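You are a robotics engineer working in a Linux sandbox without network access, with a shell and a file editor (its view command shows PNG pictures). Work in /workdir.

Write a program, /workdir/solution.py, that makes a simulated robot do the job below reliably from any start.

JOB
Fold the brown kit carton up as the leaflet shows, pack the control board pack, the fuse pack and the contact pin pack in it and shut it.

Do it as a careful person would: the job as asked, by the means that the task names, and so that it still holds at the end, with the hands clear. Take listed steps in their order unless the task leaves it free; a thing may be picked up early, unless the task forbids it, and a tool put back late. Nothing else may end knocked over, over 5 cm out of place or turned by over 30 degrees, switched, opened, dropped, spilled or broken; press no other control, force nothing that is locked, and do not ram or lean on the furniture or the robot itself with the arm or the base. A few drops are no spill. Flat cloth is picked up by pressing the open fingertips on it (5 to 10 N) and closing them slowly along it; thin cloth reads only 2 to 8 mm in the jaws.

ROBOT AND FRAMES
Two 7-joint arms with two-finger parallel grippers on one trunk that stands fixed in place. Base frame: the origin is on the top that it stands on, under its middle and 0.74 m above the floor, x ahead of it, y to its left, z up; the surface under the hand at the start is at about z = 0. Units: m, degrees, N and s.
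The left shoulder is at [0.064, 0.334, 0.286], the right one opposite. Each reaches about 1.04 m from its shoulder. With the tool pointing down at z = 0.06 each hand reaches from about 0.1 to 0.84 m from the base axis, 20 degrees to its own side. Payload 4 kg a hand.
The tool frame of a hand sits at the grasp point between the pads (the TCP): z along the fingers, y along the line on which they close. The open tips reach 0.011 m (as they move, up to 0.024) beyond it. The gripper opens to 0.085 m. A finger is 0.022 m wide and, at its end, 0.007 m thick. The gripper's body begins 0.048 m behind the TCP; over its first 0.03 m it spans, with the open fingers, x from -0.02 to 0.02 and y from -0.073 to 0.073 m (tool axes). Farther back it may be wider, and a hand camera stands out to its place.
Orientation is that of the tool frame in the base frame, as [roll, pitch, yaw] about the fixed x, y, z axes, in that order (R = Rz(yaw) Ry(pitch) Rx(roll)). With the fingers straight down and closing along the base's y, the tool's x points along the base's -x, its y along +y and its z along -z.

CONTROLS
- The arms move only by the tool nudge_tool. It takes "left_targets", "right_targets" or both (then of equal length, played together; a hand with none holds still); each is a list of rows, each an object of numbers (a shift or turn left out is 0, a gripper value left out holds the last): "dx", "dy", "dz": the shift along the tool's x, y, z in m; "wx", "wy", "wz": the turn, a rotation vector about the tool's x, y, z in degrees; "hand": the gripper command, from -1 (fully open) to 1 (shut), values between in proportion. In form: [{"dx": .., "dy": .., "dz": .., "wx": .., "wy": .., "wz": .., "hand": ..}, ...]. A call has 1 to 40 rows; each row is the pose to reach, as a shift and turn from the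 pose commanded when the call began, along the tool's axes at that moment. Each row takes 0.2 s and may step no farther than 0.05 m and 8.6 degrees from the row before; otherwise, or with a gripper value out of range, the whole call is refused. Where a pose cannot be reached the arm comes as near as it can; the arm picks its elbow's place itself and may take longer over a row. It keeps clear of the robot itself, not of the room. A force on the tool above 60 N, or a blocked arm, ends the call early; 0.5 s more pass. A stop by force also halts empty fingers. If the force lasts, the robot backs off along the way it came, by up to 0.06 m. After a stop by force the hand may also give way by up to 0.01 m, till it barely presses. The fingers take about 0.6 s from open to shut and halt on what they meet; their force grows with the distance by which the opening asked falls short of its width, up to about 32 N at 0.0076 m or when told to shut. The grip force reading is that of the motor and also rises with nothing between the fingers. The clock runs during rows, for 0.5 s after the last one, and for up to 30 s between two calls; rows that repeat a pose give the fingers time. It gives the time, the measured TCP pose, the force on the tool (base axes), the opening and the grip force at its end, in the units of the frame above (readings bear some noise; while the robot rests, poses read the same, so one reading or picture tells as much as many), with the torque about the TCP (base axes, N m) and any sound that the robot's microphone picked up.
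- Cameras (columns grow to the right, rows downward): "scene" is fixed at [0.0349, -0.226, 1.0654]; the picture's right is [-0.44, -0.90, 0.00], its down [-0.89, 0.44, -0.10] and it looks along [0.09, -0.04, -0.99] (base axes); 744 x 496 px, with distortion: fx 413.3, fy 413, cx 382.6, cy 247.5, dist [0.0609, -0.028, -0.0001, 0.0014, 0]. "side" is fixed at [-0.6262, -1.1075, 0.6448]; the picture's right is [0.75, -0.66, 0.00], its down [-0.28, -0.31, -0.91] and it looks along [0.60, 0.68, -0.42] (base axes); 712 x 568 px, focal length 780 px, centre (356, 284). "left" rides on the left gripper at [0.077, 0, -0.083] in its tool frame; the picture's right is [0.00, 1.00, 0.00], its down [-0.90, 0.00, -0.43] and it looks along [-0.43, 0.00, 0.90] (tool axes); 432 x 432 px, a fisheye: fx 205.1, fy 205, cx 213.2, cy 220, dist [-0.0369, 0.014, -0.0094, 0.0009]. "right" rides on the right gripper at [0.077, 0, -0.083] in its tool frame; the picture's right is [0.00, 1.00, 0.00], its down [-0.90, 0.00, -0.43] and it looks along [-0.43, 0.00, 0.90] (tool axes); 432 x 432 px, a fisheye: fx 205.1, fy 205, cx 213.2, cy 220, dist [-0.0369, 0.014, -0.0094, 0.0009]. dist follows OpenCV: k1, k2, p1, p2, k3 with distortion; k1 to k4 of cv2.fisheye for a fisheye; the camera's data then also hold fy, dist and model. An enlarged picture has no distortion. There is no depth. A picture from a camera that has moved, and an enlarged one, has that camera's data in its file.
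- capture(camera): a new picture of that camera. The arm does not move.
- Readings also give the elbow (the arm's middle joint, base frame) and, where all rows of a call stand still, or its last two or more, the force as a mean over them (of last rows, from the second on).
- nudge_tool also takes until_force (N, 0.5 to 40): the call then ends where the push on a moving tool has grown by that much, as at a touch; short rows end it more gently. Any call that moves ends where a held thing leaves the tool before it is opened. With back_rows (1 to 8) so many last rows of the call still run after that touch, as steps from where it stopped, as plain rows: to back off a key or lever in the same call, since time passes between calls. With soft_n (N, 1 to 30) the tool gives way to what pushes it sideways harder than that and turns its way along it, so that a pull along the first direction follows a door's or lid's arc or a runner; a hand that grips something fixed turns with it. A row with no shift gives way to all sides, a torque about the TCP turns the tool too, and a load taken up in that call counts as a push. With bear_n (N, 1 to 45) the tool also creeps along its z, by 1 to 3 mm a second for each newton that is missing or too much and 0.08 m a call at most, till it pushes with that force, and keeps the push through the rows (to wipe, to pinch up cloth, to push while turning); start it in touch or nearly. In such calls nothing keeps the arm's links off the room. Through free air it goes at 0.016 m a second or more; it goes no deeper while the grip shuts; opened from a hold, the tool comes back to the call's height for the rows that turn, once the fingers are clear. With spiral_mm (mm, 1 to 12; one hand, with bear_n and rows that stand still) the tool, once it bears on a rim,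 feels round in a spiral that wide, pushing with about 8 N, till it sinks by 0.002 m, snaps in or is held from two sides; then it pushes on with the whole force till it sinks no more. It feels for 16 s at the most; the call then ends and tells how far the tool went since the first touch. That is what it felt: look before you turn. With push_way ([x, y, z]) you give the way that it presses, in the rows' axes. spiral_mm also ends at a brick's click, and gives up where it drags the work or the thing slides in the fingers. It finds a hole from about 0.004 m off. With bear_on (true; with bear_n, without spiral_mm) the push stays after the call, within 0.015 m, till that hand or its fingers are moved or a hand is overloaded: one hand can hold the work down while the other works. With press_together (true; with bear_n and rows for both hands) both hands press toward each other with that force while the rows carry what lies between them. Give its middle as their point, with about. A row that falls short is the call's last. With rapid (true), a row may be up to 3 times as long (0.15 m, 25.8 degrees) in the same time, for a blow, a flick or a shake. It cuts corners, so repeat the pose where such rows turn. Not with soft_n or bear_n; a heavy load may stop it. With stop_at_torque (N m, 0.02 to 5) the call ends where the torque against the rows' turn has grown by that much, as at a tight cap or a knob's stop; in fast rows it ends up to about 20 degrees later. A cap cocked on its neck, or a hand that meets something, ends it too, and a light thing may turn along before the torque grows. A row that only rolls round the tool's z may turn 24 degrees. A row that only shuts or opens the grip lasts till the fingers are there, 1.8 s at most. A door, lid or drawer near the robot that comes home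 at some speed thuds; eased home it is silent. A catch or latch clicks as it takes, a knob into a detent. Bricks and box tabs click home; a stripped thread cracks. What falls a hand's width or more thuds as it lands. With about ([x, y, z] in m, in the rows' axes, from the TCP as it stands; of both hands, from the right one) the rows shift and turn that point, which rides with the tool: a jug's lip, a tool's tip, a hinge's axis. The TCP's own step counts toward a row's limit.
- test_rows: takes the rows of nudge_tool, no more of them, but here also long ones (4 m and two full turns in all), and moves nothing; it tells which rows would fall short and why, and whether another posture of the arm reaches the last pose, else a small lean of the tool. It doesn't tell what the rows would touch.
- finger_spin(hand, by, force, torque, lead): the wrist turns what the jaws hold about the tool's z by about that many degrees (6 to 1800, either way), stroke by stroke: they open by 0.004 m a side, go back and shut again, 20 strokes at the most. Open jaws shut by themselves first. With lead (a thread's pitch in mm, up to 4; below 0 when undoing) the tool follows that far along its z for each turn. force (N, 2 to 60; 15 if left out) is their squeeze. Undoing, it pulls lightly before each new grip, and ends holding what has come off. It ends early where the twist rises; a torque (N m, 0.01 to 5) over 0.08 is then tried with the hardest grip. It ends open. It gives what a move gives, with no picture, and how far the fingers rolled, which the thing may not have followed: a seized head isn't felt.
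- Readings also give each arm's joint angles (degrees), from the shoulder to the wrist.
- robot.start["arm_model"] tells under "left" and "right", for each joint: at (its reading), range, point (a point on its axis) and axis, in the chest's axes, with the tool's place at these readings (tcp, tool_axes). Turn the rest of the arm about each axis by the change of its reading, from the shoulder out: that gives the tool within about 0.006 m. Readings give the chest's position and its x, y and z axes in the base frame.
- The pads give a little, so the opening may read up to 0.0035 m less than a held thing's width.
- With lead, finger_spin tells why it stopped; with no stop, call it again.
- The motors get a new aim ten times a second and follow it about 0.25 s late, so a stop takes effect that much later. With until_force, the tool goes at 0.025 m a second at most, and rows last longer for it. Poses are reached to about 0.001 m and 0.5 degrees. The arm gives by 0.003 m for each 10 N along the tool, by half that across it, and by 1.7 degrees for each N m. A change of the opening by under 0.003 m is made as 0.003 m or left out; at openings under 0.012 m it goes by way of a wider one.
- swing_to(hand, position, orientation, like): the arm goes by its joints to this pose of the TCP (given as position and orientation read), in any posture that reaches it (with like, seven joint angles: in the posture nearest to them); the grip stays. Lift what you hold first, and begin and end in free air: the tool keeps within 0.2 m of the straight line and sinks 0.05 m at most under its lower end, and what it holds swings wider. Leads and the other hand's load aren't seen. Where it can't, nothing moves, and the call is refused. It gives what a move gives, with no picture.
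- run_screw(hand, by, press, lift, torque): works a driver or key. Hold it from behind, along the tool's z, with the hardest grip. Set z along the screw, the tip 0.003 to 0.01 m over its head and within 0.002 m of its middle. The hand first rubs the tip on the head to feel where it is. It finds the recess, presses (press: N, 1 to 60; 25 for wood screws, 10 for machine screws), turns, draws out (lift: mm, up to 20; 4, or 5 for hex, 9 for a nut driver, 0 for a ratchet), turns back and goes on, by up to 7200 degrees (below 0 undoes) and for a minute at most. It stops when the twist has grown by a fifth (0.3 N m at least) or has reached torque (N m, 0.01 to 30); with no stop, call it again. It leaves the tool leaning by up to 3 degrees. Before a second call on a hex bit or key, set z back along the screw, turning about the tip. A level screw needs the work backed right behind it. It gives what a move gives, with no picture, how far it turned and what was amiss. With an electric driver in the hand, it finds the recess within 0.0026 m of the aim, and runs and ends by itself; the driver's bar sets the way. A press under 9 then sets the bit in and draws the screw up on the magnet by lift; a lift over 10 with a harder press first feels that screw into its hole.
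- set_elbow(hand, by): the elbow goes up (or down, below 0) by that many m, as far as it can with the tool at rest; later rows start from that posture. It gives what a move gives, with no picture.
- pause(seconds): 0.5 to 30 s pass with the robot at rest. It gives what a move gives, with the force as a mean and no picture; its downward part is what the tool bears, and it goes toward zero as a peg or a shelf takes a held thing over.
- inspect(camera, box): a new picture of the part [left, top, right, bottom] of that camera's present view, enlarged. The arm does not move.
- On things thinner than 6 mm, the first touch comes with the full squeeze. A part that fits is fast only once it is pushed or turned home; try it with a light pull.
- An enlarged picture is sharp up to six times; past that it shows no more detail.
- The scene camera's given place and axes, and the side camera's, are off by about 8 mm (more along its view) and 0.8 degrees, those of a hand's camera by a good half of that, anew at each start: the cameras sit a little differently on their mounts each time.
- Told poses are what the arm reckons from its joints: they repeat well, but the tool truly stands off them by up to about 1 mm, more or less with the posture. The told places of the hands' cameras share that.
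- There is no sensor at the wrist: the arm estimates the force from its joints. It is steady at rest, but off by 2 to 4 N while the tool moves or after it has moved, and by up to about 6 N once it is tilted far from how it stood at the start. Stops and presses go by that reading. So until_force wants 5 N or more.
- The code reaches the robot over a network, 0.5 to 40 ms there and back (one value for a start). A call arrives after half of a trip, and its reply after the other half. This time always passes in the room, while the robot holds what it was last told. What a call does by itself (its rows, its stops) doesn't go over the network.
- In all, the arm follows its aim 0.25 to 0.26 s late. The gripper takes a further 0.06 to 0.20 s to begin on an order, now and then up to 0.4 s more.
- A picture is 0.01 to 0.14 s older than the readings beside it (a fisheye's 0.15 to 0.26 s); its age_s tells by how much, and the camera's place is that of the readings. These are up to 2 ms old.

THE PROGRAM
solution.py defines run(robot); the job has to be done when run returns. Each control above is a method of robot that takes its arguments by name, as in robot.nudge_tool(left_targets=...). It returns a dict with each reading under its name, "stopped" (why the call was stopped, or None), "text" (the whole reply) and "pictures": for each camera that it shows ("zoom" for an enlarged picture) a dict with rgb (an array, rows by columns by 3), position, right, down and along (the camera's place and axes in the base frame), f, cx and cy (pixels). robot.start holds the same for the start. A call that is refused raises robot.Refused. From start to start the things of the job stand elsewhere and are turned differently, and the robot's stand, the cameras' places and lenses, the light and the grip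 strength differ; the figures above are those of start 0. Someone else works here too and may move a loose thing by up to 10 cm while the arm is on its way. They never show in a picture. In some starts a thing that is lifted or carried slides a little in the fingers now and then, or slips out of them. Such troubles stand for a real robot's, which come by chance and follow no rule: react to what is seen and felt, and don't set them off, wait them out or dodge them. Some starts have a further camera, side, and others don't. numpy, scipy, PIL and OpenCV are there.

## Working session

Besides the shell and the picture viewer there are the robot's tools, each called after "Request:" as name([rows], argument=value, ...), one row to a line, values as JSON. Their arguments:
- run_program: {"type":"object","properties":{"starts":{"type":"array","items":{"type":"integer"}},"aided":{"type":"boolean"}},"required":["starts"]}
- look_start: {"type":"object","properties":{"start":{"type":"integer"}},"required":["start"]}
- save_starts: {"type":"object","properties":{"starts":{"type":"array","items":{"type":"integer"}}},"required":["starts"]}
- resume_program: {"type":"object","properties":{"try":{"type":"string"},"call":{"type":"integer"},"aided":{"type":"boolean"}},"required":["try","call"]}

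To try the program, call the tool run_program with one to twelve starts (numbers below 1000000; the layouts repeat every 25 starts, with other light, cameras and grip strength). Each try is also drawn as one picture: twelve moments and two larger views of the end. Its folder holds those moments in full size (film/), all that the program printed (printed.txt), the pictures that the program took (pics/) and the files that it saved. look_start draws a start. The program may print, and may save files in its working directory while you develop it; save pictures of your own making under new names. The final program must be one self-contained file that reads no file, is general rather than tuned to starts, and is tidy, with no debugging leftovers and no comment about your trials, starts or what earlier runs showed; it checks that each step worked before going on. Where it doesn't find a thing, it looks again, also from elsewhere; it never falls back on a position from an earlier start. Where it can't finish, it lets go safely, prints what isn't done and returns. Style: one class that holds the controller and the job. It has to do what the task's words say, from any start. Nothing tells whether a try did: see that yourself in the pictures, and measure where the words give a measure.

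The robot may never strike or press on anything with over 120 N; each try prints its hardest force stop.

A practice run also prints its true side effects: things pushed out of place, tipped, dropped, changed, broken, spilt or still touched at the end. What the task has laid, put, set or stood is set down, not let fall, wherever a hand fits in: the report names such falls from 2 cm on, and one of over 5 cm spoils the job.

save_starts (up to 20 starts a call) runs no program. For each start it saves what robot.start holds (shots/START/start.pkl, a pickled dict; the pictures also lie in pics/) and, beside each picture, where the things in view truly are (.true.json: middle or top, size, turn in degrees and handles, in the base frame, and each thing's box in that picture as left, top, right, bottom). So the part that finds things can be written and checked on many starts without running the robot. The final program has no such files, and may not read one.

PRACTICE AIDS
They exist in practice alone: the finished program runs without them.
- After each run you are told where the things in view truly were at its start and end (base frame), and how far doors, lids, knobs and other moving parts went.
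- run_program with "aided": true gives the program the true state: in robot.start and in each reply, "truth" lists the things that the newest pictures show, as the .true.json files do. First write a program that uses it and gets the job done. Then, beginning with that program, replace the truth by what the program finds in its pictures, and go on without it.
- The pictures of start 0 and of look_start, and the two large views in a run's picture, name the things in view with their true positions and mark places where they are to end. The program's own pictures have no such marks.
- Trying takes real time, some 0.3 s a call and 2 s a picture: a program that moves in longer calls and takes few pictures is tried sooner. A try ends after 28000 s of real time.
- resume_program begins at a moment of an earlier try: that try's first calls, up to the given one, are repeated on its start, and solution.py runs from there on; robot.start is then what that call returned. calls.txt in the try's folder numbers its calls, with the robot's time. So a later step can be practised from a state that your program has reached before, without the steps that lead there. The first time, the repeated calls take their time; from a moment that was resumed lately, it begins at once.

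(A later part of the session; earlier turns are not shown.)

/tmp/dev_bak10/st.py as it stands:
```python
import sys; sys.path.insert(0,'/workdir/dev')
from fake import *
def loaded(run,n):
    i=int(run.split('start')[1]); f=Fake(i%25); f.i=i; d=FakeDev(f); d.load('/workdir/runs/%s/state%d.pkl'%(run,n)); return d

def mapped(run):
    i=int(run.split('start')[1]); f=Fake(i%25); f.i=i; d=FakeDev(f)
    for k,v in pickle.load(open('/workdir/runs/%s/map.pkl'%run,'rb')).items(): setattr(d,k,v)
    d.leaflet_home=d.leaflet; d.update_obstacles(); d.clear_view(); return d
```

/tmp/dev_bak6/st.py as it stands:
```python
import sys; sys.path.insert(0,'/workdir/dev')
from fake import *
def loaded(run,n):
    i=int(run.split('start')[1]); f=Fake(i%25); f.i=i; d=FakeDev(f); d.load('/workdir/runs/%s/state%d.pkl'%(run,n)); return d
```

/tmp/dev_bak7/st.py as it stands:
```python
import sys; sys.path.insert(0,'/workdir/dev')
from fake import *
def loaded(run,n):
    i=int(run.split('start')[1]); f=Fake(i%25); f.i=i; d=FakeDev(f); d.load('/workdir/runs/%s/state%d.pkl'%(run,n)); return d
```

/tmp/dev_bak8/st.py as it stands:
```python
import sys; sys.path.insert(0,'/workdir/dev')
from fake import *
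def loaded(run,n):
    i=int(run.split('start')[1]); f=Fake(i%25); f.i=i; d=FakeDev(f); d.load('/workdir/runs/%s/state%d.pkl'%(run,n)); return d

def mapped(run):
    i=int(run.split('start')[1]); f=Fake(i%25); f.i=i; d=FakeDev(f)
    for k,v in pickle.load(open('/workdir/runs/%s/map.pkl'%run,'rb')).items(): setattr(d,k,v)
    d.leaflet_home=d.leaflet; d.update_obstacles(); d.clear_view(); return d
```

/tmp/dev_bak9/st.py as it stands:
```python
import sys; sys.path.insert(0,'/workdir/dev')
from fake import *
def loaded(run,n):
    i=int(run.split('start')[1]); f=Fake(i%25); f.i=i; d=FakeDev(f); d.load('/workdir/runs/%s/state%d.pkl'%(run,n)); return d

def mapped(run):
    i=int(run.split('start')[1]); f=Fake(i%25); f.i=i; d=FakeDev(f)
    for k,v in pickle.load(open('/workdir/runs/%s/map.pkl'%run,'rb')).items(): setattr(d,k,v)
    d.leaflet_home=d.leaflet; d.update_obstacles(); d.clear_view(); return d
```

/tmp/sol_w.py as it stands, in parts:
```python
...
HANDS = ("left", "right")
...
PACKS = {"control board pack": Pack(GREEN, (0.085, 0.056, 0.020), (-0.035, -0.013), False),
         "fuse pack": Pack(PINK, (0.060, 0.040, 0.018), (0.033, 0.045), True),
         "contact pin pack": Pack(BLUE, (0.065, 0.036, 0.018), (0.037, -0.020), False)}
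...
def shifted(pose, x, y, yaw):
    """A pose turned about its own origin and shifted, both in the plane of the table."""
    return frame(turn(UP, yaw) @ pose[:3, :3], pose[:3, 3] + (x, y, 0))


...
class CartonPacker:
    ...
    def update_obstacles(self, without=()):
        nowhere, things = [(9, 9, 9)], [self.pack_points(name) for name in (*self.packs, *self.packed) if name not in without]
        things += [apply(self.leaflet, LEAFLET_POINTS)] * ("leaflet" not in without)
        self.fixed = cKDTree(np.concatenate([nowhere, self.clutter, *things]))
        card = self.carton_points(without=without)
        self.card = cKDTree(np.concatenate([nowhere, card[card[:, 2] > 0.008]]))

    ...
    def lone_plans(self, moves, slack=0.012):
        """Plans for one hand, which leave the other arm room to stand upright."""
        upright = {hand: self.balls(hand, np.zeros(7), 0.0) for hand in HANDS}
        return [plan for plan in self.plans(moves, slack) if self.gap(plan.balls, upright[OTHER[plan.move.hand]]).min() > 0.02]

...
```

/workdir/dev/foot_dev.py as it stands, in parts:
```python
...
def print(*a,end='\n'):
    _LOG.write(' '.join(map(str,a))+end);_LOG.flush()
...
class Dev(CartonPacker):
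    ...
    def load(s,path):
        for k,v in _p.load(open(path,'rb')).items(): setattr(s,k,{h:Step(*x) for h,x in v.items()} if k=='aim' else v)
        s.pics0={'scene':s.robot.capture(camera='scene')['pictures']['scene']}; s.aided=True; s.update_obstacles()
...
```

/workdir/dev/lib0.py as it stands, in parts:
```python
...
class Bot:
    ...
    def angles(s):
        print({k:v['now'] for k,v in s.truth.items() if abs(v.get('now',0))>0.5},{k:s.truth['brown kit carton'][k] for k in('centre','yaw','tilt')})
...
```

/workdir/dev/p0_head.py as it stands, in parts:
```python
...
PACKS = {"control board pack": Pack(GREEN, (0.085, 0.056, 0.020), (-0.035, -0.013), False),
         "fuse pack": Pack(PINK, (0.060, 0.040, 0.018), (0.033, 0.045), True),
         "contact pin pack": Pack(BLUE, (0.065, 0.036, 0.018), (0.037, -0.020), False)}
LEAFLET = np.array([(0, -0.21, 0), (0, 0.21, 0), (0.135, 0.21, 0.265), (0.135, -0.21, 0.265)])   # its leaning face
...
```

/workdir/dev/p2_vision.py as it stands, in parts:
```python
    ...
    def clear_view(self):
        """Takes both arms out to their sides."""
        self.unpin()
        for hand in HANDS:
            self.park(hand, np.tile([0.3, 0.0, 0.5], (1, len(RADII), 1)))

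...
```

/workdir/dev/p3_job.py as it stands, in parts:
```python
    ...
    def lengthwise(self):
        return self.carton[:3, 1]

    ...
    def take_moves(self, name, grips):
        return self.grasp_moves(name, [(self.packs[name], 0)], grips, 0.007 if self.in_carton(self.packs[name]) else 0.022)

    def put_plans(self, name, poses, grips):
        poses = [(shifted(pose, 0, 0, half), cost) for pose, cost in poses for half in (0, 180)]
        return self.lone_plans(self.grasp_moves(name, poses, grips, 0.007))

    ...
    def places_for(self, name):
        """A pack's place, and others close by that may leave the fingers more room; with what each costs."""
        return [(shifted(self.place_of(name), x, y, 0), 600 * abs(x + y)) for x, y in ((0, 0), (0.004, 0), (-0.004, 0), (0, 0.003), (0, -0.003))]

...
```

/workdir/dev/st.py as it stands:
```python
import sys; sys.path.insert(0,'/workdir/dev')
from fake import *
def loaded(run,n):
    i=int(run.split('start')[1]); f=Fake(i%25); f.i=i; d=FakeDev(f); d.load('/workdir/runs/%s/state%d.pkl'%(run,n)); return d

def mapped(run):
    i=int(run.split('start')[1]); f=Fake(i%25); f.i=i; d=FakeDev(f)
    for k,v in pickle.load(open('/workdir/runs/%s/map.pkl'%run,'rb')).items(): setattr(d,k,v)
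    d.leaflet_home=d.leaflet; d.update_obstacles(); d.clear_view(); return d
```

```bash
cd /workdir/dev; s=55; cut -c1-200 ../runs/079_start$s/log.txt | sed -n '/== back/,$p' | awk 'NR<=75' | sed 's/  */ /g'; echo; grep -h "== rim" ../runs/07[789]*/log.txt | awk '{print $6,$7,$8}' | sort | uniq -c; for s in 66 73; do grep -E "stopped|TROUBLE" ../runs/079_start$s/log.txt | cut -c1-160; done
```

```text
#537 t879 c58 == back r -0.0 0.3 u c1.8 pin -0.05,-0.04 0.3 -0.0 v c3.0
#552 t905 c58 track [0.242 0.08 ] -0 err [-0.9 2.6] 0.4 
#582 t946 c64 BADVISION track [0.242 0.079] 0 err [-2. -1.7] 0.3 {'back': (34, 33), 'lid': (0, 4), 'flap': (55, 21)} shots5
 pack err board right [-2.7 -0.5] -0.1
#605 t985 c65 packed board [-37. -13.]
 pack err fuse left [-0.5 -0.5] -3.9
#631 t1026 c68 packed fuse [32. 45.]
 pack err pin right [-3. 0.] 0.0
#655 t1058 c68 packed pin [ 35. -18.]
#655 t1058 c69 == lid l -0.4 -0.3 v c3.2 pin 0.03,-0.08 -0.2 0.6 u c0.1
#664 t1071 c69 BADVISION track [0.241 0.079] 0 err [-0.3 1.4] 0.3 {'flap': (55, 21)} 
#671 t1077 c69 BADVISION track [0.241 0.08 ] 0 err [-0.4 1.8] 0.5 {'flap': (55, 21)} 
 w [999, 4, 21] [ 0.4 -1.8] -0.5 #673 t1078 c69 l tip [ 9.8 325.4 36.2] lag [ 0.1 0. -0.6] F [ 1. -2. 2.] w 0.0851 
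 w [90, 49, 24] [ 0.3 -1.8] -0.5 #675 t1086 c69 l tip [ 14.3 36.2 113.5] lag [ 0. -0.2 -0.3] F [-1. -1. 1.] w 0.0851 
 w [90, 64, 24] [ 0.3 -1.8] -0.5 #677 t1087 c69 l tip [14.6 19.9 88.6] lag [ 0.3 -0. -0. ] F [ 1. -1. 3.] w 0.0851 
 w [90, 64, 24] [ 0.3 -1.8] -0.5 #679 t1090 c69 l tip [11.4 42.6 69.3] lag [ 0.2 0.5 -0.2] F [-1. -2. 0.] w 0.0851 
 w [90, 64, 24] [ 0.3 -1.8] -0.5 #681 t1091 c69 r tip [ 27.9 -117.3 69.2] lag [-0.6 -0.4 0.5] F [-0. 1. 0.] w 0.0 
 w [90, 63, 24] [ 0.7 -1.4] -1.5 #683 t1092 c69 l tip [11.6 42.4 69.8] lag [0.3 0.3 0.3] F [ 0. -2. 2.] w 0.0851 
 w [90, 64, 35] [ 0.7 -1.4] -1.5 #685 t1094 c69 r tip [ 30.2 -96. 107.4] lag [ 0.2 -0.2 0.3] F [-2. -1. -0.] w 0.0 
 w [89, 77, 32] [0.5 0.1] -0.9 #687 t1097 c69 r tip [ 28.4 -64.8 86.4] lag [-0.1 0.3 0.4] F [ 1. -1. 0.] w 0.0 
 w [90, 87, 24] [0.5 0.1] -0.9 #689 t1099 c69 l tip [13.8 39.6 55.1] lag [-0.1 -0.1 -0.1] F [-2. -4. 1.] w 0.0851 
 #689 t1099 c69 r tip [ 28.5 -69.9 57.4] lag [0.1 0.4 1.5] F [-1. 2. 4.] w 0.0 
 w [89, 79, 24] [0.5 0.1] -0.9 #691 t1102 c69 r tip [ 29. -120.6 106.1] lag [ 0.5 -0.2 0.2] F [-0. 3. -2.] w 0.0 
 w [90, 83, 24] [-0. -2.2] -1.5 #693 t1103 c69 l tip [14.4 36. 50.2] lag [-0. -0.1 0.4] F [-0. -3. 1.] w 0.0851 
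 w [90, 88, 11] [ 0.2 -3.8] -1.8 #695 t1104 c69 l tip [16.4 32.9 45.1] lag [0.6 0.1 3.6] F [-1. -2. 12.] w 0.0858 
 w [77, 59, 21] [ 0.2 -3.8] -1.8 #698 t1112 c69 l tip [ 15.9 38.2 129. ] lag [ 0. 0.4 -0. ] F [-1. -3. -0.] w 0.0851 
#712 t1128 c79 BADVISION moved6 [0.241 0.073] -1 err [-1.8 -1.9] 0.1 {'back': (50, 77), 'lid': (54, 52), 'flap': (52, 21)} shots6
#712 t1128 c79 == lid l -0.2 -0.3 v c4.5 pin 0.03,-0.08 -0.2 0.6 u c0.3
 w [51, 52, 999] [ 0.3 -1.6] -0.2 #729 t1151 c80 l tip [ 24.7 197.3 19.7] lag [-0.7 -0.3 0.1] F [-1. -3. 2.] w 0.0851 
 w [83, 64, 21] [ 0.2 -1.6] -0.3 #731 t1156 c80 l tip [ 16.2 30.5 103.3] lag [-0.5 0.3 0.3] F [ 2. -0. 1.] w 0.0851 
 w [85, 71, 21] [ 0.2 -1.6] -0.3 #733 t1157 c80 l tip [16.7 19.8 86. ] lag [ 0.1 -0.1 0.2] F [-1. -1. 2.] w 0.0851 
 w [87, 68, 21] [ 0.2 -1.6] -0.3 #735 t1160 c80 l tip [15.2 42.3 67.2] lag [-0.2 0.2 0.7] F [-1. -0. 0.] w 0.0851 
 w [87, 68, 21] [ 0.2 -1.6] -0.3 #737 t1162 c80 r tip [ 28.3 -117. 68.5] lag [-0.2 -0. -0.2] F [-2. 3. -2.] w 0.0 
 w [86, 69, 21] [ 0.3 -2. ] -0.3 #739 t1162 c80 l tip [15.2 42.3 67. ] lag [-0.2 0.2 0.5] F [-0. -3. 2.] w 0.0851 
 w [84, 70, 28] [ 0.3 -1.6] -0.3 #741 t1164 c80 r tip [ 29.6 -99.1 108.8] lag [-0.4 -2.7 0. ] F [ -1. -10. 1.] w 0.0 
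 w [86, 80, 32] [ 0.8 -2.1] -0.0 #743 t1168 c80 r tip [ 28.4 -64.8 86.5] lag [-0. 0.4 0.5] F [-1. -2. 1.] w 0.0 
 w [88, 90, 20] [ 0.8 -1.9] -0.1 #745 t1170 c80 l tip [16.3 39.4 53. ] lag [-0.1 -0.3 0.6] F [-1. -2. 0.] w 0.0851 
 #745 t1170 c80 r tip [ 29.1 -69.9 57.4] lag [0.7 0.4 1.5] F [-2. 0. 2.] w 0.0 
 w [86, 82, 24] [ 0.8 -1.9] -0.1 #747 t1172 c80 r tip [ 28.2 -120.7 105.7] lag [-0.2 -0.3 -0.2] F [-1. 1. -4.] w 0.0 
 w [88, 85, 24] [ 0.8 -2.6] -0.1 #749 t1174 c80 l tip [17.3 36.5 46.7] lag [ 0.6 0.4 -0.3] F [ 2. -2. 3.] w 0.0851 
 w [90, 88, 9] [ 0.3 -4.3] -0.3 #751 t1175 c80 l tip [17.2 32.5 42.7] lag [-0.3 -0.2 3.8] F [-3. -0. 11.] w 0.0858 
 w [78, 59, 21] [ 0.3 -4.3] -0.3 #754 t1182 c80 l tip [ 17.4 37.2 126.8] lag [-0. -0.6 0.3] F [ 1. -2. 1.] w 0.0851 
#769 t1200 c91 BADVISION moved6 [0.241 0.065] -1 err [-2.2 -1.2] 0.2 {'back': (51, 78), 'lid': (53, 53), 'flap': (48, 21)} shots6
#769 t1200 c91 == lid l -0.2 -0.3 v c5.8 pin 0.03,-0.08 -0.2 0.6 u c0.3
 w [51, 53, 999] [ 0.1 -1.4] -0.3 #786 t1224 c91 l tip [ 24.8 196.3 20. ] lag [-0.6 -0.4 -0.5] F [ 0. -3. 1.] w 0.0851 
 w [83, 64, 21] [ 0. -1.1] -0.2 #788 t1229 c91 l tip [ 17.3 30. 103.2] lag [ 0.6 -0.2 0.2] F [-1. -2. -0.] w 0.0851 
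 w [85, 71, 21] [ 0.1 -1.2] -0.3 #790 t1231 c92 l tip [16. 20.2 86.1] lag [-0.6 0.3 0.3] F [-0. -1. 2.] w 0.0851 
 w [86, 69, 21] [ 0.1 -1.2] -0.3 #792 t1233 c92 l tip [15. 42.5 66.7] lag [-0.3 0.4 0.2] F [ 0. -1. 1.] w 0.0851 
 w [86, 69, 21] [ 0.1 -1.8] -0.2 #794 t1235 c92 r tip [ 27.8 -117.4 68.6] lag [-0.7 -0.6 -0.1] F [-1. -1. 2.] w 0.0 
 w [85, 69, 21] [ 0.2 -2.2] -0.3 #796 t1236 c92 l tip [15.2 42.4 66.9] lag [-0.1 0.3 0.4] F [-2. -1. 0.] w 0.0851 
 w [85, 70, 26] [ 0.2 -2.2] -0.3 #798 t1238 c92 r tip [ 29.4 -97.2 110.9] lag [-0.6 -0.4 -0.1] F [ 1. -2. 0.] w 0.0 
 w [86, 80, 32] [ 0.2 -2.2] -0.3 #800 t1241 c92 r tip [ 27.6 -65.2 86.2] lag [-0.9 -0.1 0.2] F [ 1. -2. 2.] w 0.0 
 w [87, 90, 18] [ 0.2 -2. ] -0.1 #802 t1244 c92 l tip [17. 39.8 53.4] lag [0.7 0.2 1. ] F [-1. -2. 2.] w 0.0851 
 #802 t1244 c92 r tip [ 28. -69.9 57.3] lag [-0.6 0.5 1.4] F [ 1. -1. 4.] w 0.0 
 w [86, 82, 24] [ 0.2 -2. ] -0.1 #804 t1246 c92 r tip [ 28.7 -120.7 106.4] lag [ 0.2 -0.3 0.5] F [ 1. -0. -1.] w 0.0 
 w [89, 84, 24] [ 0.2 -2.2] -0.3 #806 t1247 c92 l tip [16.4 36.5 47.2] lag [-0.3 0.5 0.2] F [-1. -1. 2.] w 0.0851 
 w [90, 88, 11] [ 0.2 -3.7] -0.2 #808 t1249 c92 l tip [17.5 33. 42.8] lag [0. 0.2 3.9] F [-1. 3. 12.] w 0.0858 
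 w [78, 59, 21] [-0.1 -4.2] -0.4 #811 t1256 c92 l tip [ 18. 37.9 126.4] lag [ 0.6 0. -0.1] F [ 2. -3. 2.] w 0.0851 
#825 t1271 c96 BADVISION moved5 [0.241 0.057] -1 err [-1.8 -0.8] 0.3 {'back': (53, 78), 'lid': (51, 53), 'flap': (49, 21)} shots5
#825 t1271 c97 == lid l -0.2 -0.3 v c7.1 pin 0.03,-0.08 -0.2 0.6 u c0.4
 w [51, 53, 999] [ 0.2 -1.2] -0.4 #842 t1293 c97 l tip [ 25.5 195.5 21.2] lag [ 0.1 -0.2 -0.2] F [ 1. -3. 2.] w 0.0851 
 w [83, 64, 21] [-0. -1.1] -0.3 #844 t1298 c97 l tip [ 17.2 30. 103.5] lag [ 0.5 -0.1 0.5] F [-0. -2. 3.] w 0.0851 
 w [85, 71, 21] [ 0.1 -1. ] -0.2 #846 t1299 c97 l tip [16.5 20.3 86. ] lag [-0.1 0.4 0.2] F [ 2. -1. 3.] w 0.0851 
 w [87, 68, 21] [ 0.1 -1. ] -0.2 #848 t1302 c98 l tip [14.9 42.1 66.2] lag [-0.5 0. -0.3] F [ 0. -2. 1.] w 0.0851 
 w [87, 68, 21] [ 0.1 -1.5] -0.3 #850 t1303 c98 r tip [ 28.4 -116.9 69.1] lag [-0.1 0. 0.4] F [-2. 1. -0.] w 0.0 
 w [86, 69, 21] [ 0.7 -2.1] -0.1 #852 t1304 c98 l tip [15.6 42.6 66.9] lag [0.2 0.6 0.4] F [ 1. -4. 3.] w 0.0851 
 w [84, 70, 27] [ 0.9 -1.9] 0.0 #854 t1306 c98 r tip [ 29.3 -99.1 110.5] lag [-0.5 -2.2 0. ] F [-3. -8. 0.] w 0.0 
 w [86, 80, 32] [ 0.7 -2.8] -0.1 #856 t1310 c98 r tip [ 28.4 -65. 86.3] lag [0.1 0.2 0.3] F [-1. -4. -0.] w 0.0 
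 w [87, 90, 20] [ 0.7 -2.4] -0.0 #858 t1312 c98 l tip [16.8 39.3 52.6] lag [ 0.5 -0.4 0.2] F [-0. -1. 2.] w 0.0851 
 #858 t1312 c98 r tip [ 28.5 -70.1 57.5] lag [0.1 0.4 1.6] F [-2. 2. 4.] w 0.0 
 w [86, 82, 24] [ 0.7 -2.4] -0.0 #860 t1314 c98 r tip [ 28.6 -121.1 106.3] lag [ 0.2 -0.6 0.4] F [-1. -1. -1.] w 0.0 
 w [88, 85, 24] [ 0.7 -3.1] -0.1 #862 t1316 c98 l tip [17.2 36.3 47.6] lag [0.5 0.2 0.6] F [ 1. -1. 3.] w 0.0851 
 w [90, 88, 8] [ 0.7 -4.1] -0.1 #864 t1317 c98 l tip [17.6 32.7 42.5] lag [ 0.1 -0.1 3.6] F [-3. 1. 11.] w 0.0858 
 w [78, 59, 21] [ 0.7 -4.1] -0.1 #867 t1325 c98 l tip [ 17.2 37.9 126.9] lag [-0.3 -0. 0.4] F [-0. -2. -1.] w 0.0851 
#883 t1343 c106 BADVISION moved6 [0.242 0.05 ] -1 err [-2. -1.3] -0.1 {'back': (65, 78), 'lid': (35, 54), 'flap': (54, 21)} shots6

      5 l -0.0 -0.1
      3 l -0.2 -0.1
     11 l 0.0 -0.1
      3 r -0.0 -0.1
      6 r -0.2 -0.1
      7 r 0.0 -0.1
  #142 nudge_tool ['stopped in row 3 (left hand): the force on the tool passed its limit at 60 N (the readings are from after the stop); the commanded pose is n
#142 t231 c21 TROUBLE a hand was stopped on its way
  #626 swing_to ['heard: thud', 'stopped (right hand): the held thing left the tool; the commanded pose is now the measured one']
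  #642 swing_to ['heard: thud', 'stopped (right hand): the held thing left the tool; the commanded pose is now the measured one']
  #385 nudge_tool ['stopped in row 5 (left hand): the force on the tool passed its limit at 60 N (the readings are from after the stop); the commanded pose is n
#385 t641 c38 TROUBLE a hand was stopped on its way
```

View /workdir/runs/079_start60/film.png

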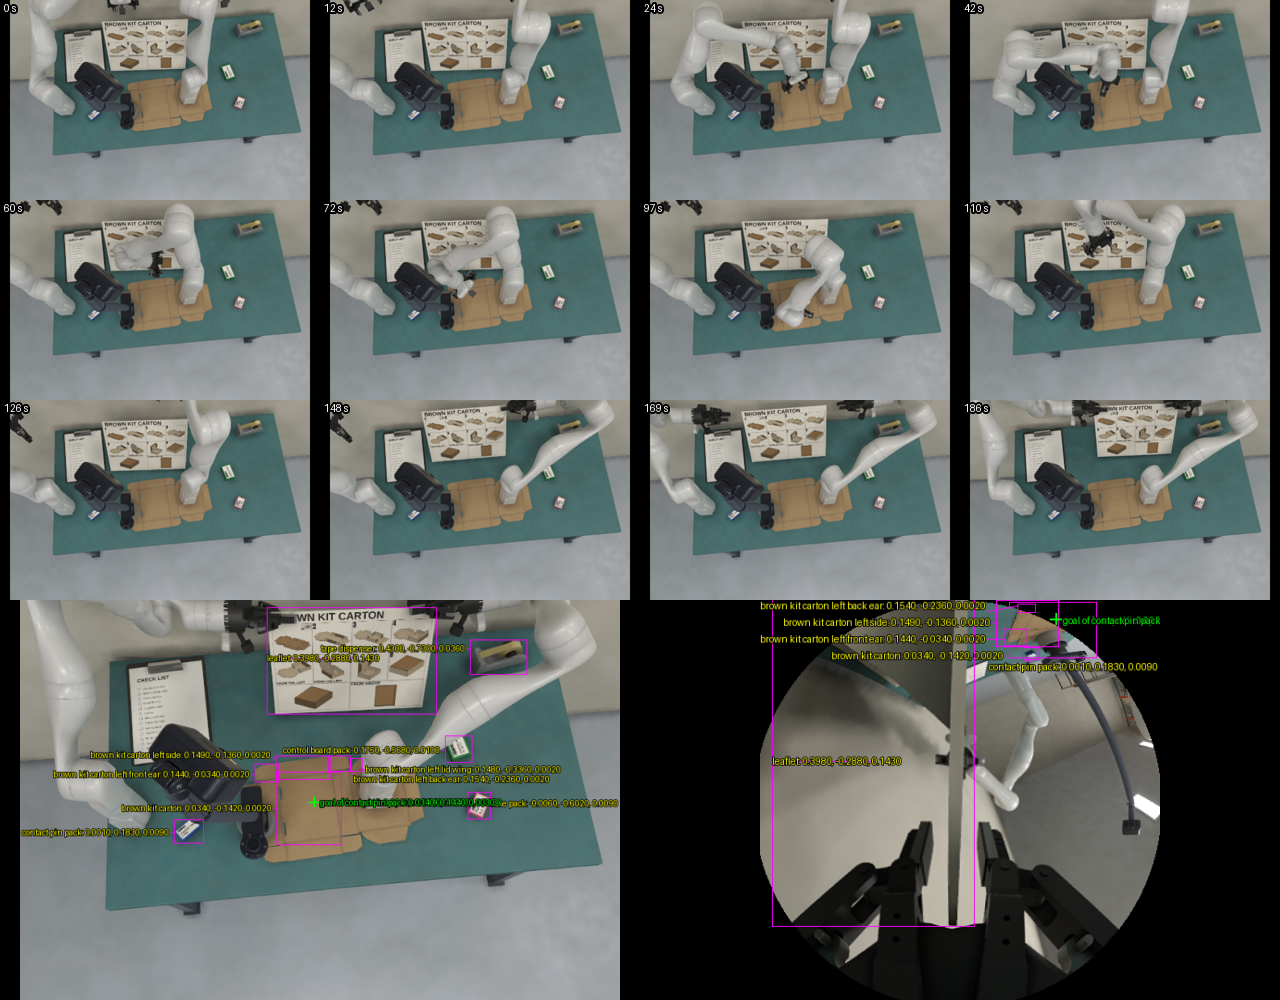

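```bash
cd /workdir/dev; cut -c1-200 ../runs/079_start55/log.txt | sed -n '/== flap/,/== back/p' | sed 's/  */ /g'; grep -h -A3 "== rim . -0.2" ../runs/07[6789]*/log.txt | grep -v "^--" | cut -c1-130 | sed 's/  */ /g' | grep -v "track \[" | head -40; for s in 66 73; do grep -B2 -A4 -E "passed its limit" ../runs/079_start$s/log.txt | cut -c1-160; done
cat > /tmp/t7.py <<'EOF'
import sys,pickle
for run in sys.argv[1:]:
    for r in pickle.load(open('/workdir/runs/%s/records.pkl'%run,'rb')):
        a=r['truth'][1]
        if a.get('flap',0)>10 and a.get('lid',0)<30: print(r['n'],{k:round(a[k]) for k in('flap','back','lid') if k in a},end='; ')
    print()
EOF
python3 /tmp/t7.py 079_start55
```

```text
#394 t639 c42 == flap l 0.0 0.2 u c2.0 pin 0.00,0.05 0.0 0.0 v c0.1
#422 t685 c43 track [ 0.274 -0.076] 2 err [-0.5 0.4] 0.3 {'flap': (52, 54)} 
#422 t685 c43 == near wing r -0.1 -0.0 v c0.4 pin 0.05,0.21 -0.5 -0.0 u c0.6
#451 t737 c44 track [ 0.274 -0.076] 2 err [-0.5 1.4] 0.3 {'near wing': (93, 95)} 
#451 t737 c45 == far wing r 0.1 0.0 v c0.4 pin -0.05,0.18 0.4 0.4 v c2.0
#485 t798 c46 track [ 0.274 -0.076] 2 err [-0.1 -0.2] 0.3 {'far wing': (97, 95)} 
#485 t798 c53 station back [0.24 0.085] 0 
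 pack err fuse left [-4.3 0.3] -1.0
#506 t838 c55 aside fuse [0.32 0.51]
#522 t860 c56 BADVISION moved11 [0.249 0.057] 2 err [0.2 6.3] 0.4 {'flap': (56, 20)} 
#529 t869 c56 BADVISION track [0.249 0.057] 2 err [-1.7 4.1] 0.3 
#537 t879 c57 BADVISION track [0.242 0.08 ] -0 err [-1.6 4.4] 0.3 {'front': (84, 89)} 
#537 t879 c58 == back r -0.0 0.3 u c1.8 pin -0.05,-0.04 0.3 -0.0 v c3.0
#356 t628 c46 == rim r -0.2 -0.1 v c1.6 pin 0.00,0.15 0.0 0.0 v c2.2
 #389 nudge_tool ['heard: click, click']
#398 t695 c50 == flap l -0.0 0.4 u c1.5 pin 0.00,0.05 -0.2 0.2 v c0.3
#350 t589 c49 == rim r -0.2 -0.1 v c1.5 pin 0.00,0.15 0.0 0.0 v c2.2
 #383 nudge_tool ['heard: click, click']
#392 t658 c53 == flap l -0.0 0.4 u c1.5 pin 0.00,0.05 -0.2 0.2 v c0.2
#463 t726 c59 == rim l -0.2 -0.1 v c1.6 pin 0.00,0.15 0.0 0.0 v c2.2
#478 t755 c60 moved5 [0.242 0.07 ] 1 err [-1.4 -0.5] 0.3 
 #496 pause ['heard: click, click']
#412 t677 c48 == rim r -0.2 -0.1 v c1.6 pin 0.00,0.15 0.0 0.0 v c2.2
 #445 nudge_tool ['heard: click, click']
#454 t743 c52 == flap l -0.0 0.4 u c2.5 pin 0.00,0.05 -0.2 0.2 v c0.2
#384 t639 c46 == rim r -0.2 -0.1 v c1.4 pin 0.00,0.15 0.0 0.0 v c2.2
 #411 nudge_tool ['heard: click, click']
#419 t697 c48 moved5 [ 0.257 -0.08 ] 2 err [ 0.4 -0.1] -0.3 {'front': (90, 89), 'rim': (85, 89), 'inner': (95, 90)} 
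#420 t697 c50 == flap l -0.0 0.2 u c1.5 pin 0.04,0.00 0.0 0.0 v c0.4
#551 t842 c81 == rim l -0.2 -0.1 v c1.8 pin 0.00,0.15 -0.3 -0.0 v c2.4
 #580 nudge_tool ['heard: click, click']
#589 t900 c85 == flap l 0.0 0.2 u c1.0 pin 0.04,0.05 0.5 0.0 u c1.4
#373 t603 c35 == rim r -0.2 -0.1 v c1.6 pin 0.00,0.15 0.0 0.0 v c2.2
 #404 nudge_tool ['heard: click, click']
#413 t669 c39 == flap l -0.0 0.2 u c1.9 pin 0.04,0.00 0.0 0.0 v c0.4
#470 t734 c53 == rim l -0.2 -0.1 v c1.7 pin 0.00,0.15 0.0 0.0 v c2.2
#511 t810 c55 TROUBLE the tabs of the front wall do not click into their slots
#516 t814 c55 moved5 [0.242 0.074] 1 err [ 1. -0.1] -0.3 {'rim': (5, 40), 'inner': (71, 71)} 
#516 t814 c56 == rim l 0.0 -0.1 v c1.9 pin 0.00,0.15 0.0 0.0 v c2.1
#348 t589 c35 == rim r -0.2 -0.1 v c1.6 pin 0.00,0.15 0.0 0.0 v c2.2
 #373 nudge_tool ['heard: click, click']
#381 t640 c39 == flap l 0.0 0.4 u c2.4 pin 0.00,0.05 -0.2 0.2 v c0.2
#103 t178 c18  moved13 [ 0.234 -0.082] 2 err [-1.1  0.5] 0.1  
#117 t192 c21 == far side r 0.1 -0.0 v c0.4 pin -0.06,0.00 0.5 -0.0 u c0.8
  #142 nudge_tool ['stopped in row 3 (left hand): the force on the tool passed its limit at 60 N (the readings are from after the stop); the commanded pose is n
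  #142 t231 c21 r tip [148.7  -1.4   1.3] lag [0. 0. 0.] F [ 0. -3. -1.] w 0.0 SHORT
#142 t231 c21 TROUBLE a hand was stopped on its way
#147 t234 c21  track [ 0.239 -0.077] 0 err [-0.3 -1.5] 0.1 {'far side': (8, 9), 'far front ear': (1, 0), 'far back ear': (2, 0)} 
#147 t234 c22 == far side r 0.1 -0.0 v c0.3 pin -0.06,0.00 0.5 -0.0 u c0.7
#356 t593 c36  track [ 0.249 -0.069] 3 err [ 1.4 -1.7] 0.4 {'front': (50, 48)} 
#356 t593 c37 == rim r 0.0 -0.1 v c1.4 pin 0.00,0.15 0.0 0.0 v c2.2
  #385 nudge_tool ['stopped in row 5 (left hand): the force on the tool passed its limit at 60 N (the readings are from after the stop); the commanded pose is n
  #385 t641 c38 r tip [  1.8 -52.3  15.8] lag [0. 0. 0.] F [1. 0. 1.] w 0.0 SHORT
#385 t641 c38 TROUBLE a hand was stopped on its way
#390 t644 c38  moved25 [ 0.249 -0.095] 4 err [ 0.7 -0.1] 0.2 {'front': (52, 51), 'rim': (10, 16), 'inner': (75, 70)} 
#390 t644 c39 == rim l 0.0 -0.1 v c0.4 pin 0.00,0.15 0.5 -0.0 u c2.8
418 {'flap': 54, 'back': 0}; 426 {'flap': 54, 'back': 0, 'lid': 0}; 433 {'flap': 54, 'back': 0, 'lid': 0}; 447 {'flap': 54, 'back': 0, 'lid': 0}; 460 {'flap': 54, 'back': 0, 'lid': 0}; 467 {'flap': 54, 'back': 0, 'lid': 0}; 481 {'flap': 54, 'back': 0, 'lid': 0}; 510 {'flap': 54, 'back': 0, 'lid': 0}; 518 {'flap': 20, 'back': 0, 'lid': 0}; 566 {'flap': 21, 'back': 33, 'lid': 4}; 660 {'flap': 21, 'lid': 4}; 667 {'flap': 21, 'lid': 4}; 
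```

```bash
cd /workdir/runs/079_start79; ls | head -30; sed -n '486,512p' calls.txt | cut -c1-200; cat > /tmp/t7.py <<'EOF'
import sys,pickle,numpy as np
for run in sys.argv[1:]:
    for r in pickle.load(open('/workdir/runs/%s/records.pkl'%run,'rb')):
        p,a=r['truth']
        if p is not None and a.get('inner',0)>10 and a.get('flap',0)<10 and r['n']<530: print(r['n'],p[:2,3].round(4),((r['got'][0]-p)[:2,3]*1000).round(1),{k.replace('front ear','fe'):round(a[k]) for k in('front','rim','inner','far side','near side','far front ear','near front ear') if k in a})
    print()
EOF
python3 /tmp/t7.py 079_start79 079_start73 079_start81; grep -h "click, click" /workdir/runs/07[6789]*/log.txt | awk '{print $2}' | sort | uniq -c
```

```text
calls.txt
film
film.png
log.txt
map.pkl
pics
printed.txt
records.pkl
solution.py
state225.pkl
state273.pkl
state296.pkl
state318.pkl
state340.pkl
state396.pkl
state430.pkl
state450.pkl
state470.pkl
486 770.1 s capture
487 771.2 s pause
488 771.2 s capture
489 772.5 s nudge_tool
490 774.0 s nudge_tool
491 774.9 s nudge_tool
492 775.9 s pause
493 775.9 s capture
494 776.9 s pause
495 776.9 s capture
496 778.2 s nudge_tool
497 782.1 s nudge_tool
498 785.6 s nudge_tool
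499 788.7 s nudge_tool
500 790.2 s nudge_tool
501 791.6 s nudge_tool
502 794.1 s pause
503 794.8 s nudge_tool
504 797.3 s pause
505 799.8 s nudge_tool
506 801.1 s nudge_tool
507 803.6 s pause
508 804.3 s nudge_tool
509 806.8 s pause
510 808.5 s nudge_tool
511 809.6 s nudge_tool
512 811.5 s nudge_tool
426 [0.2406 0.0692] [1.8 2.3] {'front': 1, 'rim': 9, 'inner': 43, 'far side': 86, 'near side': 86, 'far fe': 84, 'near fe': 83}
432 [0.2406 0.0692] [1.7 2.2] {'front': 1, 'rim': 9, 'inner': 43, 'far side': 86, 'near side': 86, 'far fe': 84, 'near fe': 83}
446 [0.2414 0.0702] [1.2 0.3] {'front': 1, 'rim': 9, 'inner': 66, 'far side': 86, 'near side': 86, 'far fe': 84, 'near fe': 83}
452 [0.2414 0.0702] [1.3 0.1] {'front': 1, 'rim': 9, 'inner': 66, 'far side': 86, 'near side': 86, 'far fe': 84, 'near fe': 83}
466 [0.2414 0.0698] [ 1.5 -1.5] {'front': 48, 'rim': 9, 'inner': 66, 'far side': 86, 'near side': 84, 'far fe': 85, 'near fe': 83}
484 [0.2407 0.0703] [ 1.4 -0.5] {'front': 48, 'rim': 9, 'inner': 66, 'far fe': 85, 'near fe': 83}
491 [0.2407 0.0703] [ 0.4 -1. ] {'front': 48, 'rim': 9, 'inner': 66, 'far fe': 85, 'near fe': 83}
512 [0.2424 0.0739] [ 1.  -0.1] {'rim': 40, 'inner': 71, 'far side': 88, 'near side': 88}
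518 [0.2423 0.0737] [ 0.6 -0. ] {'front': 45, 'rim': 40, 'inner': 71, 'far fe': 85, 'near fe': 85}
525 [0.2423 0.0737] [ 0.3 -0.8] {'front': 45, 'rim': 40, 'inner': 71, 'far fe': 85, 'near fe': 85}

308 [ 0.248  -0.0694] [ 0.9 -0.6] {'front': 1, 'rim': 8, 'inner': 41, 'far side': 85, 'near side': 86, 'far fe': 84, 'near fe': 85}
315 [ 0.2482 -0.0694] [ 0.5 -1.6] {'front': 1, 'rim': 8, 'inner': 41, 'far side': 85, 'near side': 86, 'far fe': 84, 'near fe': 85}
329 [ 0.2484 -0.0696] [0.7 0.3] {'front': 1, 'rim': 8, 'inner': 65, 'far side': 85, 'near side': 86, 'far fe': 84, 'near fe': 85}
336 [ 0.2486 -0.0696] [0.4 0.4] {'front': 1, 'rim': 8, 'inner': 65, 'far side': 85, 'near side': 86, 'far fe': 84, 'near fe': 85}
352 [ 0.2486 -0.0686] [ 1.4 -1.7] {'front': 48, 'rim': 9, 'inner': 66, 'far side': 84, 'near side': 86, 'far fe': 84, 'near fe': 85}
370 [ 0.2477 -0.0703] [-0.1  0. ] {'front': 48, 'rim': 9, 'inner': 66, 'far fe': 84, 'near fe': 85}
377 [ 0.2477 -0.0703] [-0.4  0.1] {'front': 48, 'rim': 9, 'inner': 66, 'far fe': 84, 'near fe': 85}
386 [ 0.2492 -0.0952] [ 0.7 -0.1] {'front': 51, 'rim': 16, 'inner': 70, 'far side': 87, 'near side': 87, 'far fe': 85, 'near fe': 85}
397 [ 0.249  -0.0953] [1.3 0.8] {'front': 51, 'rim': 16, 'inner': 70, 'far fe': 85, 'near fe': 85}
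404 [ 0.249  -0.0953] [1.3 0.8] {'front': 51, 'rim': 16, 'inner': 70, 'far fe': 85, 'near fe': 85}
418 [ 0.25  -0.098] [0.8 0.9] {'front': 89, 'rim': 83, 'inner': 96, 'far fe': 90, 'near fe': 90}
431 [ 0.25   -0.0978] [-0.4  1.1] {'front': 89, 'rim': 83, 'inner': 96, 'far side': 90, 'near side': 90, 'near fe': 90}
438 [ 0.25   -0.0978] [-0.2  1.2] {'front': 89, 'rim': 83, 'inner': 96, 'far side': 90, 'near side': 90, 'far fe': 90, 'near fe': 90}
528 [ 0.2516 -0.099 ] [ 0.5 -0.3] {'front': 89, 'rim': 83, 'inner': 96, 'far side': 90, 'near side': 90, 'far fe': 90, 'near fe': 90}

384 [ 0.2104 -0.0106] [0.5 0.8] {'front': 1, 'rim': 12, 'inner': 33, 'far side': 86, 'near side': 84, 'far fe': 84, 'near fe': 80}
390 [ 0.2104 -0.0106] [0.4 1.4] {'front': 1, 'rim': 12, 'inner': 33, 'far side': 86, 'near side': 84, 'far fe': 84, 'near fe': 80}
404 [ 0.2104 -0.0104] [0.5 0.4] {'front': 1, 'rim': 12, 'inner': 63, 'far side': 86, 'near side': 84, 'far fe': 84, 'near fe': 80}
410 [ 0.2106 -0.0104] [0.4 0.4] {'front': 1, 'rim': 12, 'inner': 63, 'far side': 86, 'near side': 84, 'far fe': 84, 'near fe': 80}
424 [ 0.2108 -0.0108] [ 0.4 -0.2] {'front': 48, 'rim': 12, 'inner': 65, 'far side': 86, 'near side': 82, 'far fe': 84, 'near fe': 80}
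434 [ 0.2097 -0.0087] [-0.9 -0.2] {'front': 48, 'rim': 12, 'inner': 65, 'far fe': 84, 'near fe': 80}
441 [ 0.2097 -0.0087] [-0.6  0.1] {'front': 48, 'rim': 12, 'inner': 65, 'far fe': 84, 'near fe': 80}
455 [ 0.21   -0.0073] [ 0.  -0.3] {'front': 89, 'rim': 84, 'inner': 95, 'far fe': 90, 'near fe': 90}
469 [ 0.21   -0.0074] [ 0.8 -0.6] {'front': 89, 'rim': 84, 'inner': 95, 'far side': 89, 'near side': 89, 'far fe': 90, 'near fe': 90}
476 [ 0.21   -0.0074] [ 0.1 -0.8] {'front': 89, 'rim': 84, 'inner': 95, 'far side': 89, 'near side': 89, 'far fe': 90, 'near fe': 90}
506 [ 0.2096 -0.0048] [-0.1  0.1] {'front': 89, 'rim': 84, 'inner': 95, 'far side': 89, 'near side': 89, 'far fe': 90, 'near fe': 90}
514 [0.2228 0.0292] [0.4 0.2] {'front': 89, 'rim': 84, 'inner': 95, 'far side': 89, 'near side': 89, 'far fe': 90, 'near fe': 90}

     26 nudge_tool
      2 pause
```

```bash
cd /workdir/dev; export OMP_NUM_THREADS=1 OPENBLAS_NUM_THREADS=1; ls ../runs/079_start81/state* ../runs/079_start64/state* | tr '\n' ' ' | sed 's/..\/runs\///g'; cat > /tmp/t8.py <<'EOF'
import sys; sys.path.insert(0,'/workdir/dev')
from st import *
import time
for run,n in(('079_start81',777),('079_start64',642)):
    d=loaded(run,n); d.clear_view(); name='fuse pack'; print(run,d.carton[:2,3],d.angles['back'],{k:p[:2,3].round(2) for k,p in d.packs.items()})
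    grips=list(product(HANDS,[0],(1,-1),(0,-16,16,-26,26,-33,33,-38,38,-44,44)))
    for dy in (0,0.01,0.02,0.04,0.08):
        here=d.carton; d.carton=shifted(here,*(-dy*d.lengthwise[:2]),0); d.update_obstacles(without=(name,)); t=time.time()
        out=[]
        for nm in ('fuse pack','contact pin pack'):
            g=[(h,0 if PACKS[nm].across else 1,s,l) for h,_,s,l in grips]
            P=d.put_plans(nm,d.places_for(nm),g); best={}
            for p in P: best.setdefault((p.move.hand[0],p.move.tag[0][3]*p.move.tag[0][2]),round(p.cost,1))
            out.append(best)
        print(dy,out,'%.1fs'%(time.time()-t)); d.carton=here
    d.update_obstacles(without=(name,))
    T=d.lone_plans(d.take_moves(name,grips),0.008); print('takes',{(p.move.hand[0],p.move.tag[0][2],p.move.tag[0][3]):round(p.cost,1) for p in T[::-1]})
EOF
python3 /tmp/t8.py 2>&1 | sed 's/np.float64//g; s/[()]//g'
```

```text
079_start64/state192.pkl 079_start64/state221.pkl 079_start64/state243.pkl 079_start64/state265.pkl 079_start64/state306.pkl 079_start64/state332.pkl 079_start64/state367.pkl 079_start64/state388.pkl 079_start64/state409.pkl 079_start64/state450.pkl 079_start64/state479.pkl 079_start64/state508.pkl 079_start64/state541.pkl 079_start64/state618.pkl 079_start64/state642.pkl 079_start81/state152.pkl 079_start81/state214.pkl 079_start81/state242.pkl 079_start81/state274.pkl 079_start81/state328.pkl 079_start81/state356.pkl 079_start81/state388.pkl 079_start81/state408.pkl 079_start81/state428.pkl 079_start81/state459.pkl 079_start81/state494.pkl 079_start81/state556.pkl 079_start81/state650.pkl 079_start81/state753.pkl 079_start81/state777.pkl 079_start81 [ 0.2397 -0.163 ] 36.781491579350934 {'fuse pack': array[ 0.08, -0.55], 'contact pin pack': array[ 0.35, -0.54]}
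0 [{'l', -16: 2.8, 'l', 16: 2.8, 'l', 0: 4.2, 'l', -26: 4.3, 'l', 26: 4.3}, {'l', 0: 2.3, 'l', -16: 2.6, 'l', 16: 2.6, 'r', 0: 2.7, 'r', -16: 2.8, 'r', 16: 2.8, 'l', 26: 3.2, 'l', -26: 3.2, 'r', -26: 3.4, 'r', 26: 3.4, 'r', 33: 4.0, 'r', -33: 4.0, 'l', -33: 4.2, 'l', 33: 4.2, 'r', 38: 4.6, 'r', -38: 4.6, 'l', 38: 4.6, 'l', -38: 4.6, 'r', -44: 5.8, 'r', 44: 5.8, 'l', 44: 5.9, 'l', -44: 5.9}] 0.9s
0.01 [{'l', 16: 2.8, 'l', -16: 2.8, 'l', 26: 3.7, 'l', -26: 3.7, 'l', 0: 4.2}, {'l', 0: 2.3, 'r', 0: 2.6, 'l', 16: 2.6, 'l', -16: 2.6, 'r', 16: 2.8, 'r', -16: 2.8, 'l', 26: 3.2, 'l', -26: 3.2, 'r', 26: 3.4, 'r', -26: 3.4, 'r', 33: 4.0, 'r', -33: 4.0, 'l', 33: 4.0, 'l', -33: 4.0, 'r', 38: 4.6, 'r', -38: 4.6, 'l', -38: 4.6, 'l', 38: 4.6, 'r', -44: 5.8, 'r', 44: 5.8, 'l', 44: 5.9, 'l', -44: 5.9}] 0.9s
0.02 [{'l', 16: 2.8, 'l', -16: 2.8, 'l', 26: 3.5, 'l', -26: 3.5, 'l', 0: 4.2, 'r', 0: 5.9}, {'l', 0: 2.3, 'r', 0: 2.5, 'l', -16: 2.6, 'l', 16: 2.6, 'r', 16: 2.8, 'r', -16: 2.8, 'l', 26: 3.2, 'l', -26: 3.2, 'r', 26: 3.4, 'r', -26: 3.4, 'l', 33: 3.9, 'l', -33: 3.9, 'r', 33: 4.0, 'r', -33: 4.0, 'r', 38: 4.6, 'r', -38: 4.6, 'l', 38: 4.7, 'l', -38: 4.7, 'r', -44: 5.8, 'r', 44: 5.8, 'l', 44: 5.9, 'l', -44: 5.9}] 0.9s
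0.04 [{'l', -16: 2.8, 'l', 16: 2.8, 'l', 26: 3.5, 'l', -26: 3.5, 'l', 0: 4.2, 'r', 0: 5.2, 'l', -33: 5.8, 'l', 33: 5.8}, {'l', 0: 2.3, 'r', 0: 2.4, 'l', -16: 2.6, 'l', 16: 2.6, 'r', 16: 2.8, 'r', -16: 2.8, 'l', 26: 3.2, 'l', -26: 3.2, 'r', -26: 3.4, 'r', 26: 3.4, 'l', -33: 3.9, 'l', 33: 3.9, 'r', -33: 4.0, 'r', 33: 4.0, 'r', 38: 4.6, 'r', -38: 4.6, 'l', -38: 4.7, 'l', 38: 4.7, 'r', -44: 5.8, 'r', 44: 5.8, 'l', 44: 6.1, 'l', -44: 6.1}] 1.1s
0.08 [{'l', -16: 2.8, 'l', 16: 2.8, 'l', -26: 3.5, 'l', 26: 3.5, 'l', 0: 4.2, 'r', 0: 4.6, 'l', -33: 4.7, 'l', 33: 4.7}, {'l', 0: 2.3, 'r', 0: 2.4, 'l', -16: 2.6, 'l', 16: 2.6, 'r', -16: 2.8, 'r', 16: 2.8, 'l', 26: 3.2, 'l', -26: 3.2, 'r', 26: 3.4, 'r', -26: 3.4, 'l', 33: 3.9, 'l', -33: 3.9, 'r', -33: 4.0, 'r', 33: 4.0, 'l', -38: 4.5, 'l', 38: 4.5, 'r', 38: 4.6, 'r', -38: 4.6, 'r', 44: 5.8, 'r', -44: 5.8, 'l', 44: 6.6, 'l', -44: 6.6}] 1.1s
takes {'r', 1, -44: 3.8, 'r', -1, 44: 3.9, 'r', -1, -44: 3.8, 'r', 1, 44: 3.4, 'r', -1, 38: 3.3, 'r', -1, 33: 3.1, 'r', 1, -38: 3.0, 'r', 1, -33: 2.8, 'r', 1, 38: 2.7, 'r', -1, -38: 2.8, 'r', 1, 33: 2.5, 'r', 1, 26: 2.4, 'r', -1, -33: 2.5, 'r', -1, -26: 2.5}
079_start64 [0.2422 0.1624] 38.69554168139759 {'fuse pack': array[0.26, 0.6 ], 'contact pin pack': array[0.26, 0.72]}
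0 [{'r', -16: 2.5, 'r', 16: 2.5, 'r', 0: 4.0, 'r', 26: 4.3, 'r', -26: 4.3}, {'r', 0: 2.2, 'l', 0: 2.4, 'r', -16: 2.5, 'r', 16: 2.5, 'l', -16: 2.6, 'l', 16: 2.6, 'r', -26: 3.3, 'r', 26: 3.3, 'l', 26: 3.3, 'l', -26: 3.3, 'l', -33: 3.9, 'l', 33: 3.9, 'r', 33: 4.3, 'r', -33: 4.3, 'l', -38: 4.5, 'l', 38: 4.5, 'r', -38: 4.7, 'r', 38: 4.7, 'l', 44: 5.3, 'l', -44: 5.3, 'r', -44: 5.5, 'r', 44: 5.5}] 0.6s
0.01 [{'r', -16: 2.5, 'r', 16: 2.5, 'r', -26: 3.7, 'r', 26: 3.7, 'r', 0: 4.0, 'l', 0: 6.1}, {'r', 0: 2.2, 'l', 0: 2.3, 'r', -16: 2.5, 'r', 16: 2.5, 'l', -16: 2.6, 'l', 16: 2.6, 'r', 26: 3.3, 'r', -26: 3.3, 'l', -26: 3.3, 'l', 26: 3.3, 'l', -33: 3.9, 'l', 33: 3.9, 'r', -33: 4.1, 'r', 33: 4.1, 'l', -38: 4.5, 'l', 38: 4.5, 'r', 38: 4.6, 'r', -38: 4.6, 'l', 44: 5.3, 'l', -44: 5.3, 'r', -44: 5.6, 'r', 44: 5.6}] 0.6s
0.02 [{'r', 16: 2.5, 'r', -16: 2.5, 'r', -26: 3.5, 'r', 26: 3.5, 'r', 0: 4.0, 'l', 0: 5.1}, {'r', 0: 2.2, 'l', 0: 2.2, 'r', 16: 2.5, 'r', -16: 2.5, 'l', -16: 2.6, 'l', 16: 2.6, 'r', -26: 3.3, 'r', 26: 3.3, 'l', 26: 3.3, 'l', -26: 3.3, 'l', 33: 3.9, 'l', -33: 3.9, 'r', -33: 4.0, 'r', 33: 4.0, 'l', 38: 4.5, 'l', -38: 4.5, 'r', -38: 4.6, 'r', 38: 4.6, 'l', -44: 5.3, 'l', 44: 5.3, 'r', -44: 5.6, 'r', 44: 5.6}] 0.9s
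0.04 [{'r', 16: 2.5, 'r', -16: 2.5, 'r', -26: 3.4, 'r', 26: 3.4, 'r', 0: 4.0, 'l', 0: 4.8, 'r', -33: 5.9, 'r', 33: 5.9}, {'l', 0: 2.1, 'r', 0: 2.2, 'r', -16: 2.5, 'r', 16: 2.5, 'l', -16: 2.6, 'l', 16: 2.6, 'l', -26: 3.3, 'l', 26: 3.3, 'r', -26: 3.3, 'r', 26: 3.3, 'l', 33: 3.9, 'l', -33: 3.9, 'r', -33: 4.0, 'r', 33: 4.0, 'l', 38: 4.5, 'l', -38: 4.5, 'r', -38: 4.7, 'r', 38: 4.7, 'l', 44: 5.3, 'l', -44: 5.3, 'r', -44: 5.7, 'r', 44: 5.7}] 0.9s
0.08 [{'r', 16: 2.5, 'r', -16: 2.5, 'r', -26: 3.4, 'r', 26: 3.4, 'r', 0: 4.0, 'l', 0: 4.1, 'r', -33: 4.7, 'r', 33: 4.7}, {'l', 0: 2.1, 'r', 0: 2.2, 'r', 16: 2.5, 'r', -16: 2.5, 'l', 16: 2.6, 'l', -16: 2.6, 'r', 26: 3.3, 'r', -26: 3.3, 'l', 26: 3.3, 'l', -26: 3.3, 'l', -33: 3.9, 'l', 33: 3.9, 'r', -33: 4.0, 'r', 33: 4.0, 'l', 38: 4.5, 'l', -38: 4.5, 'r', -38: 4.5, 'r', 38: 4.5, 'l', -44: 5.3, 'l', 44: 5.3, 'r', -44: 6.3, 'r', 44: 6.3}] 1.2s
takes {'l', -1, 38: 4.1, 'l', 1, -38: 4.3, 'l', -1, 33: 2.8, 'l', 1, -33: 2.5, 'l', -1, -16: 2.0, 'l', -1, 26: 1.7, 'l', 1, 16: 1.6, 'l', 1, -26: 1.4, 'l', -1, 16: 1.0, 'l', -1, 0: 0.6, 'l', 1, -16: 0.7, 'l', 1, 0: 0.2}
```

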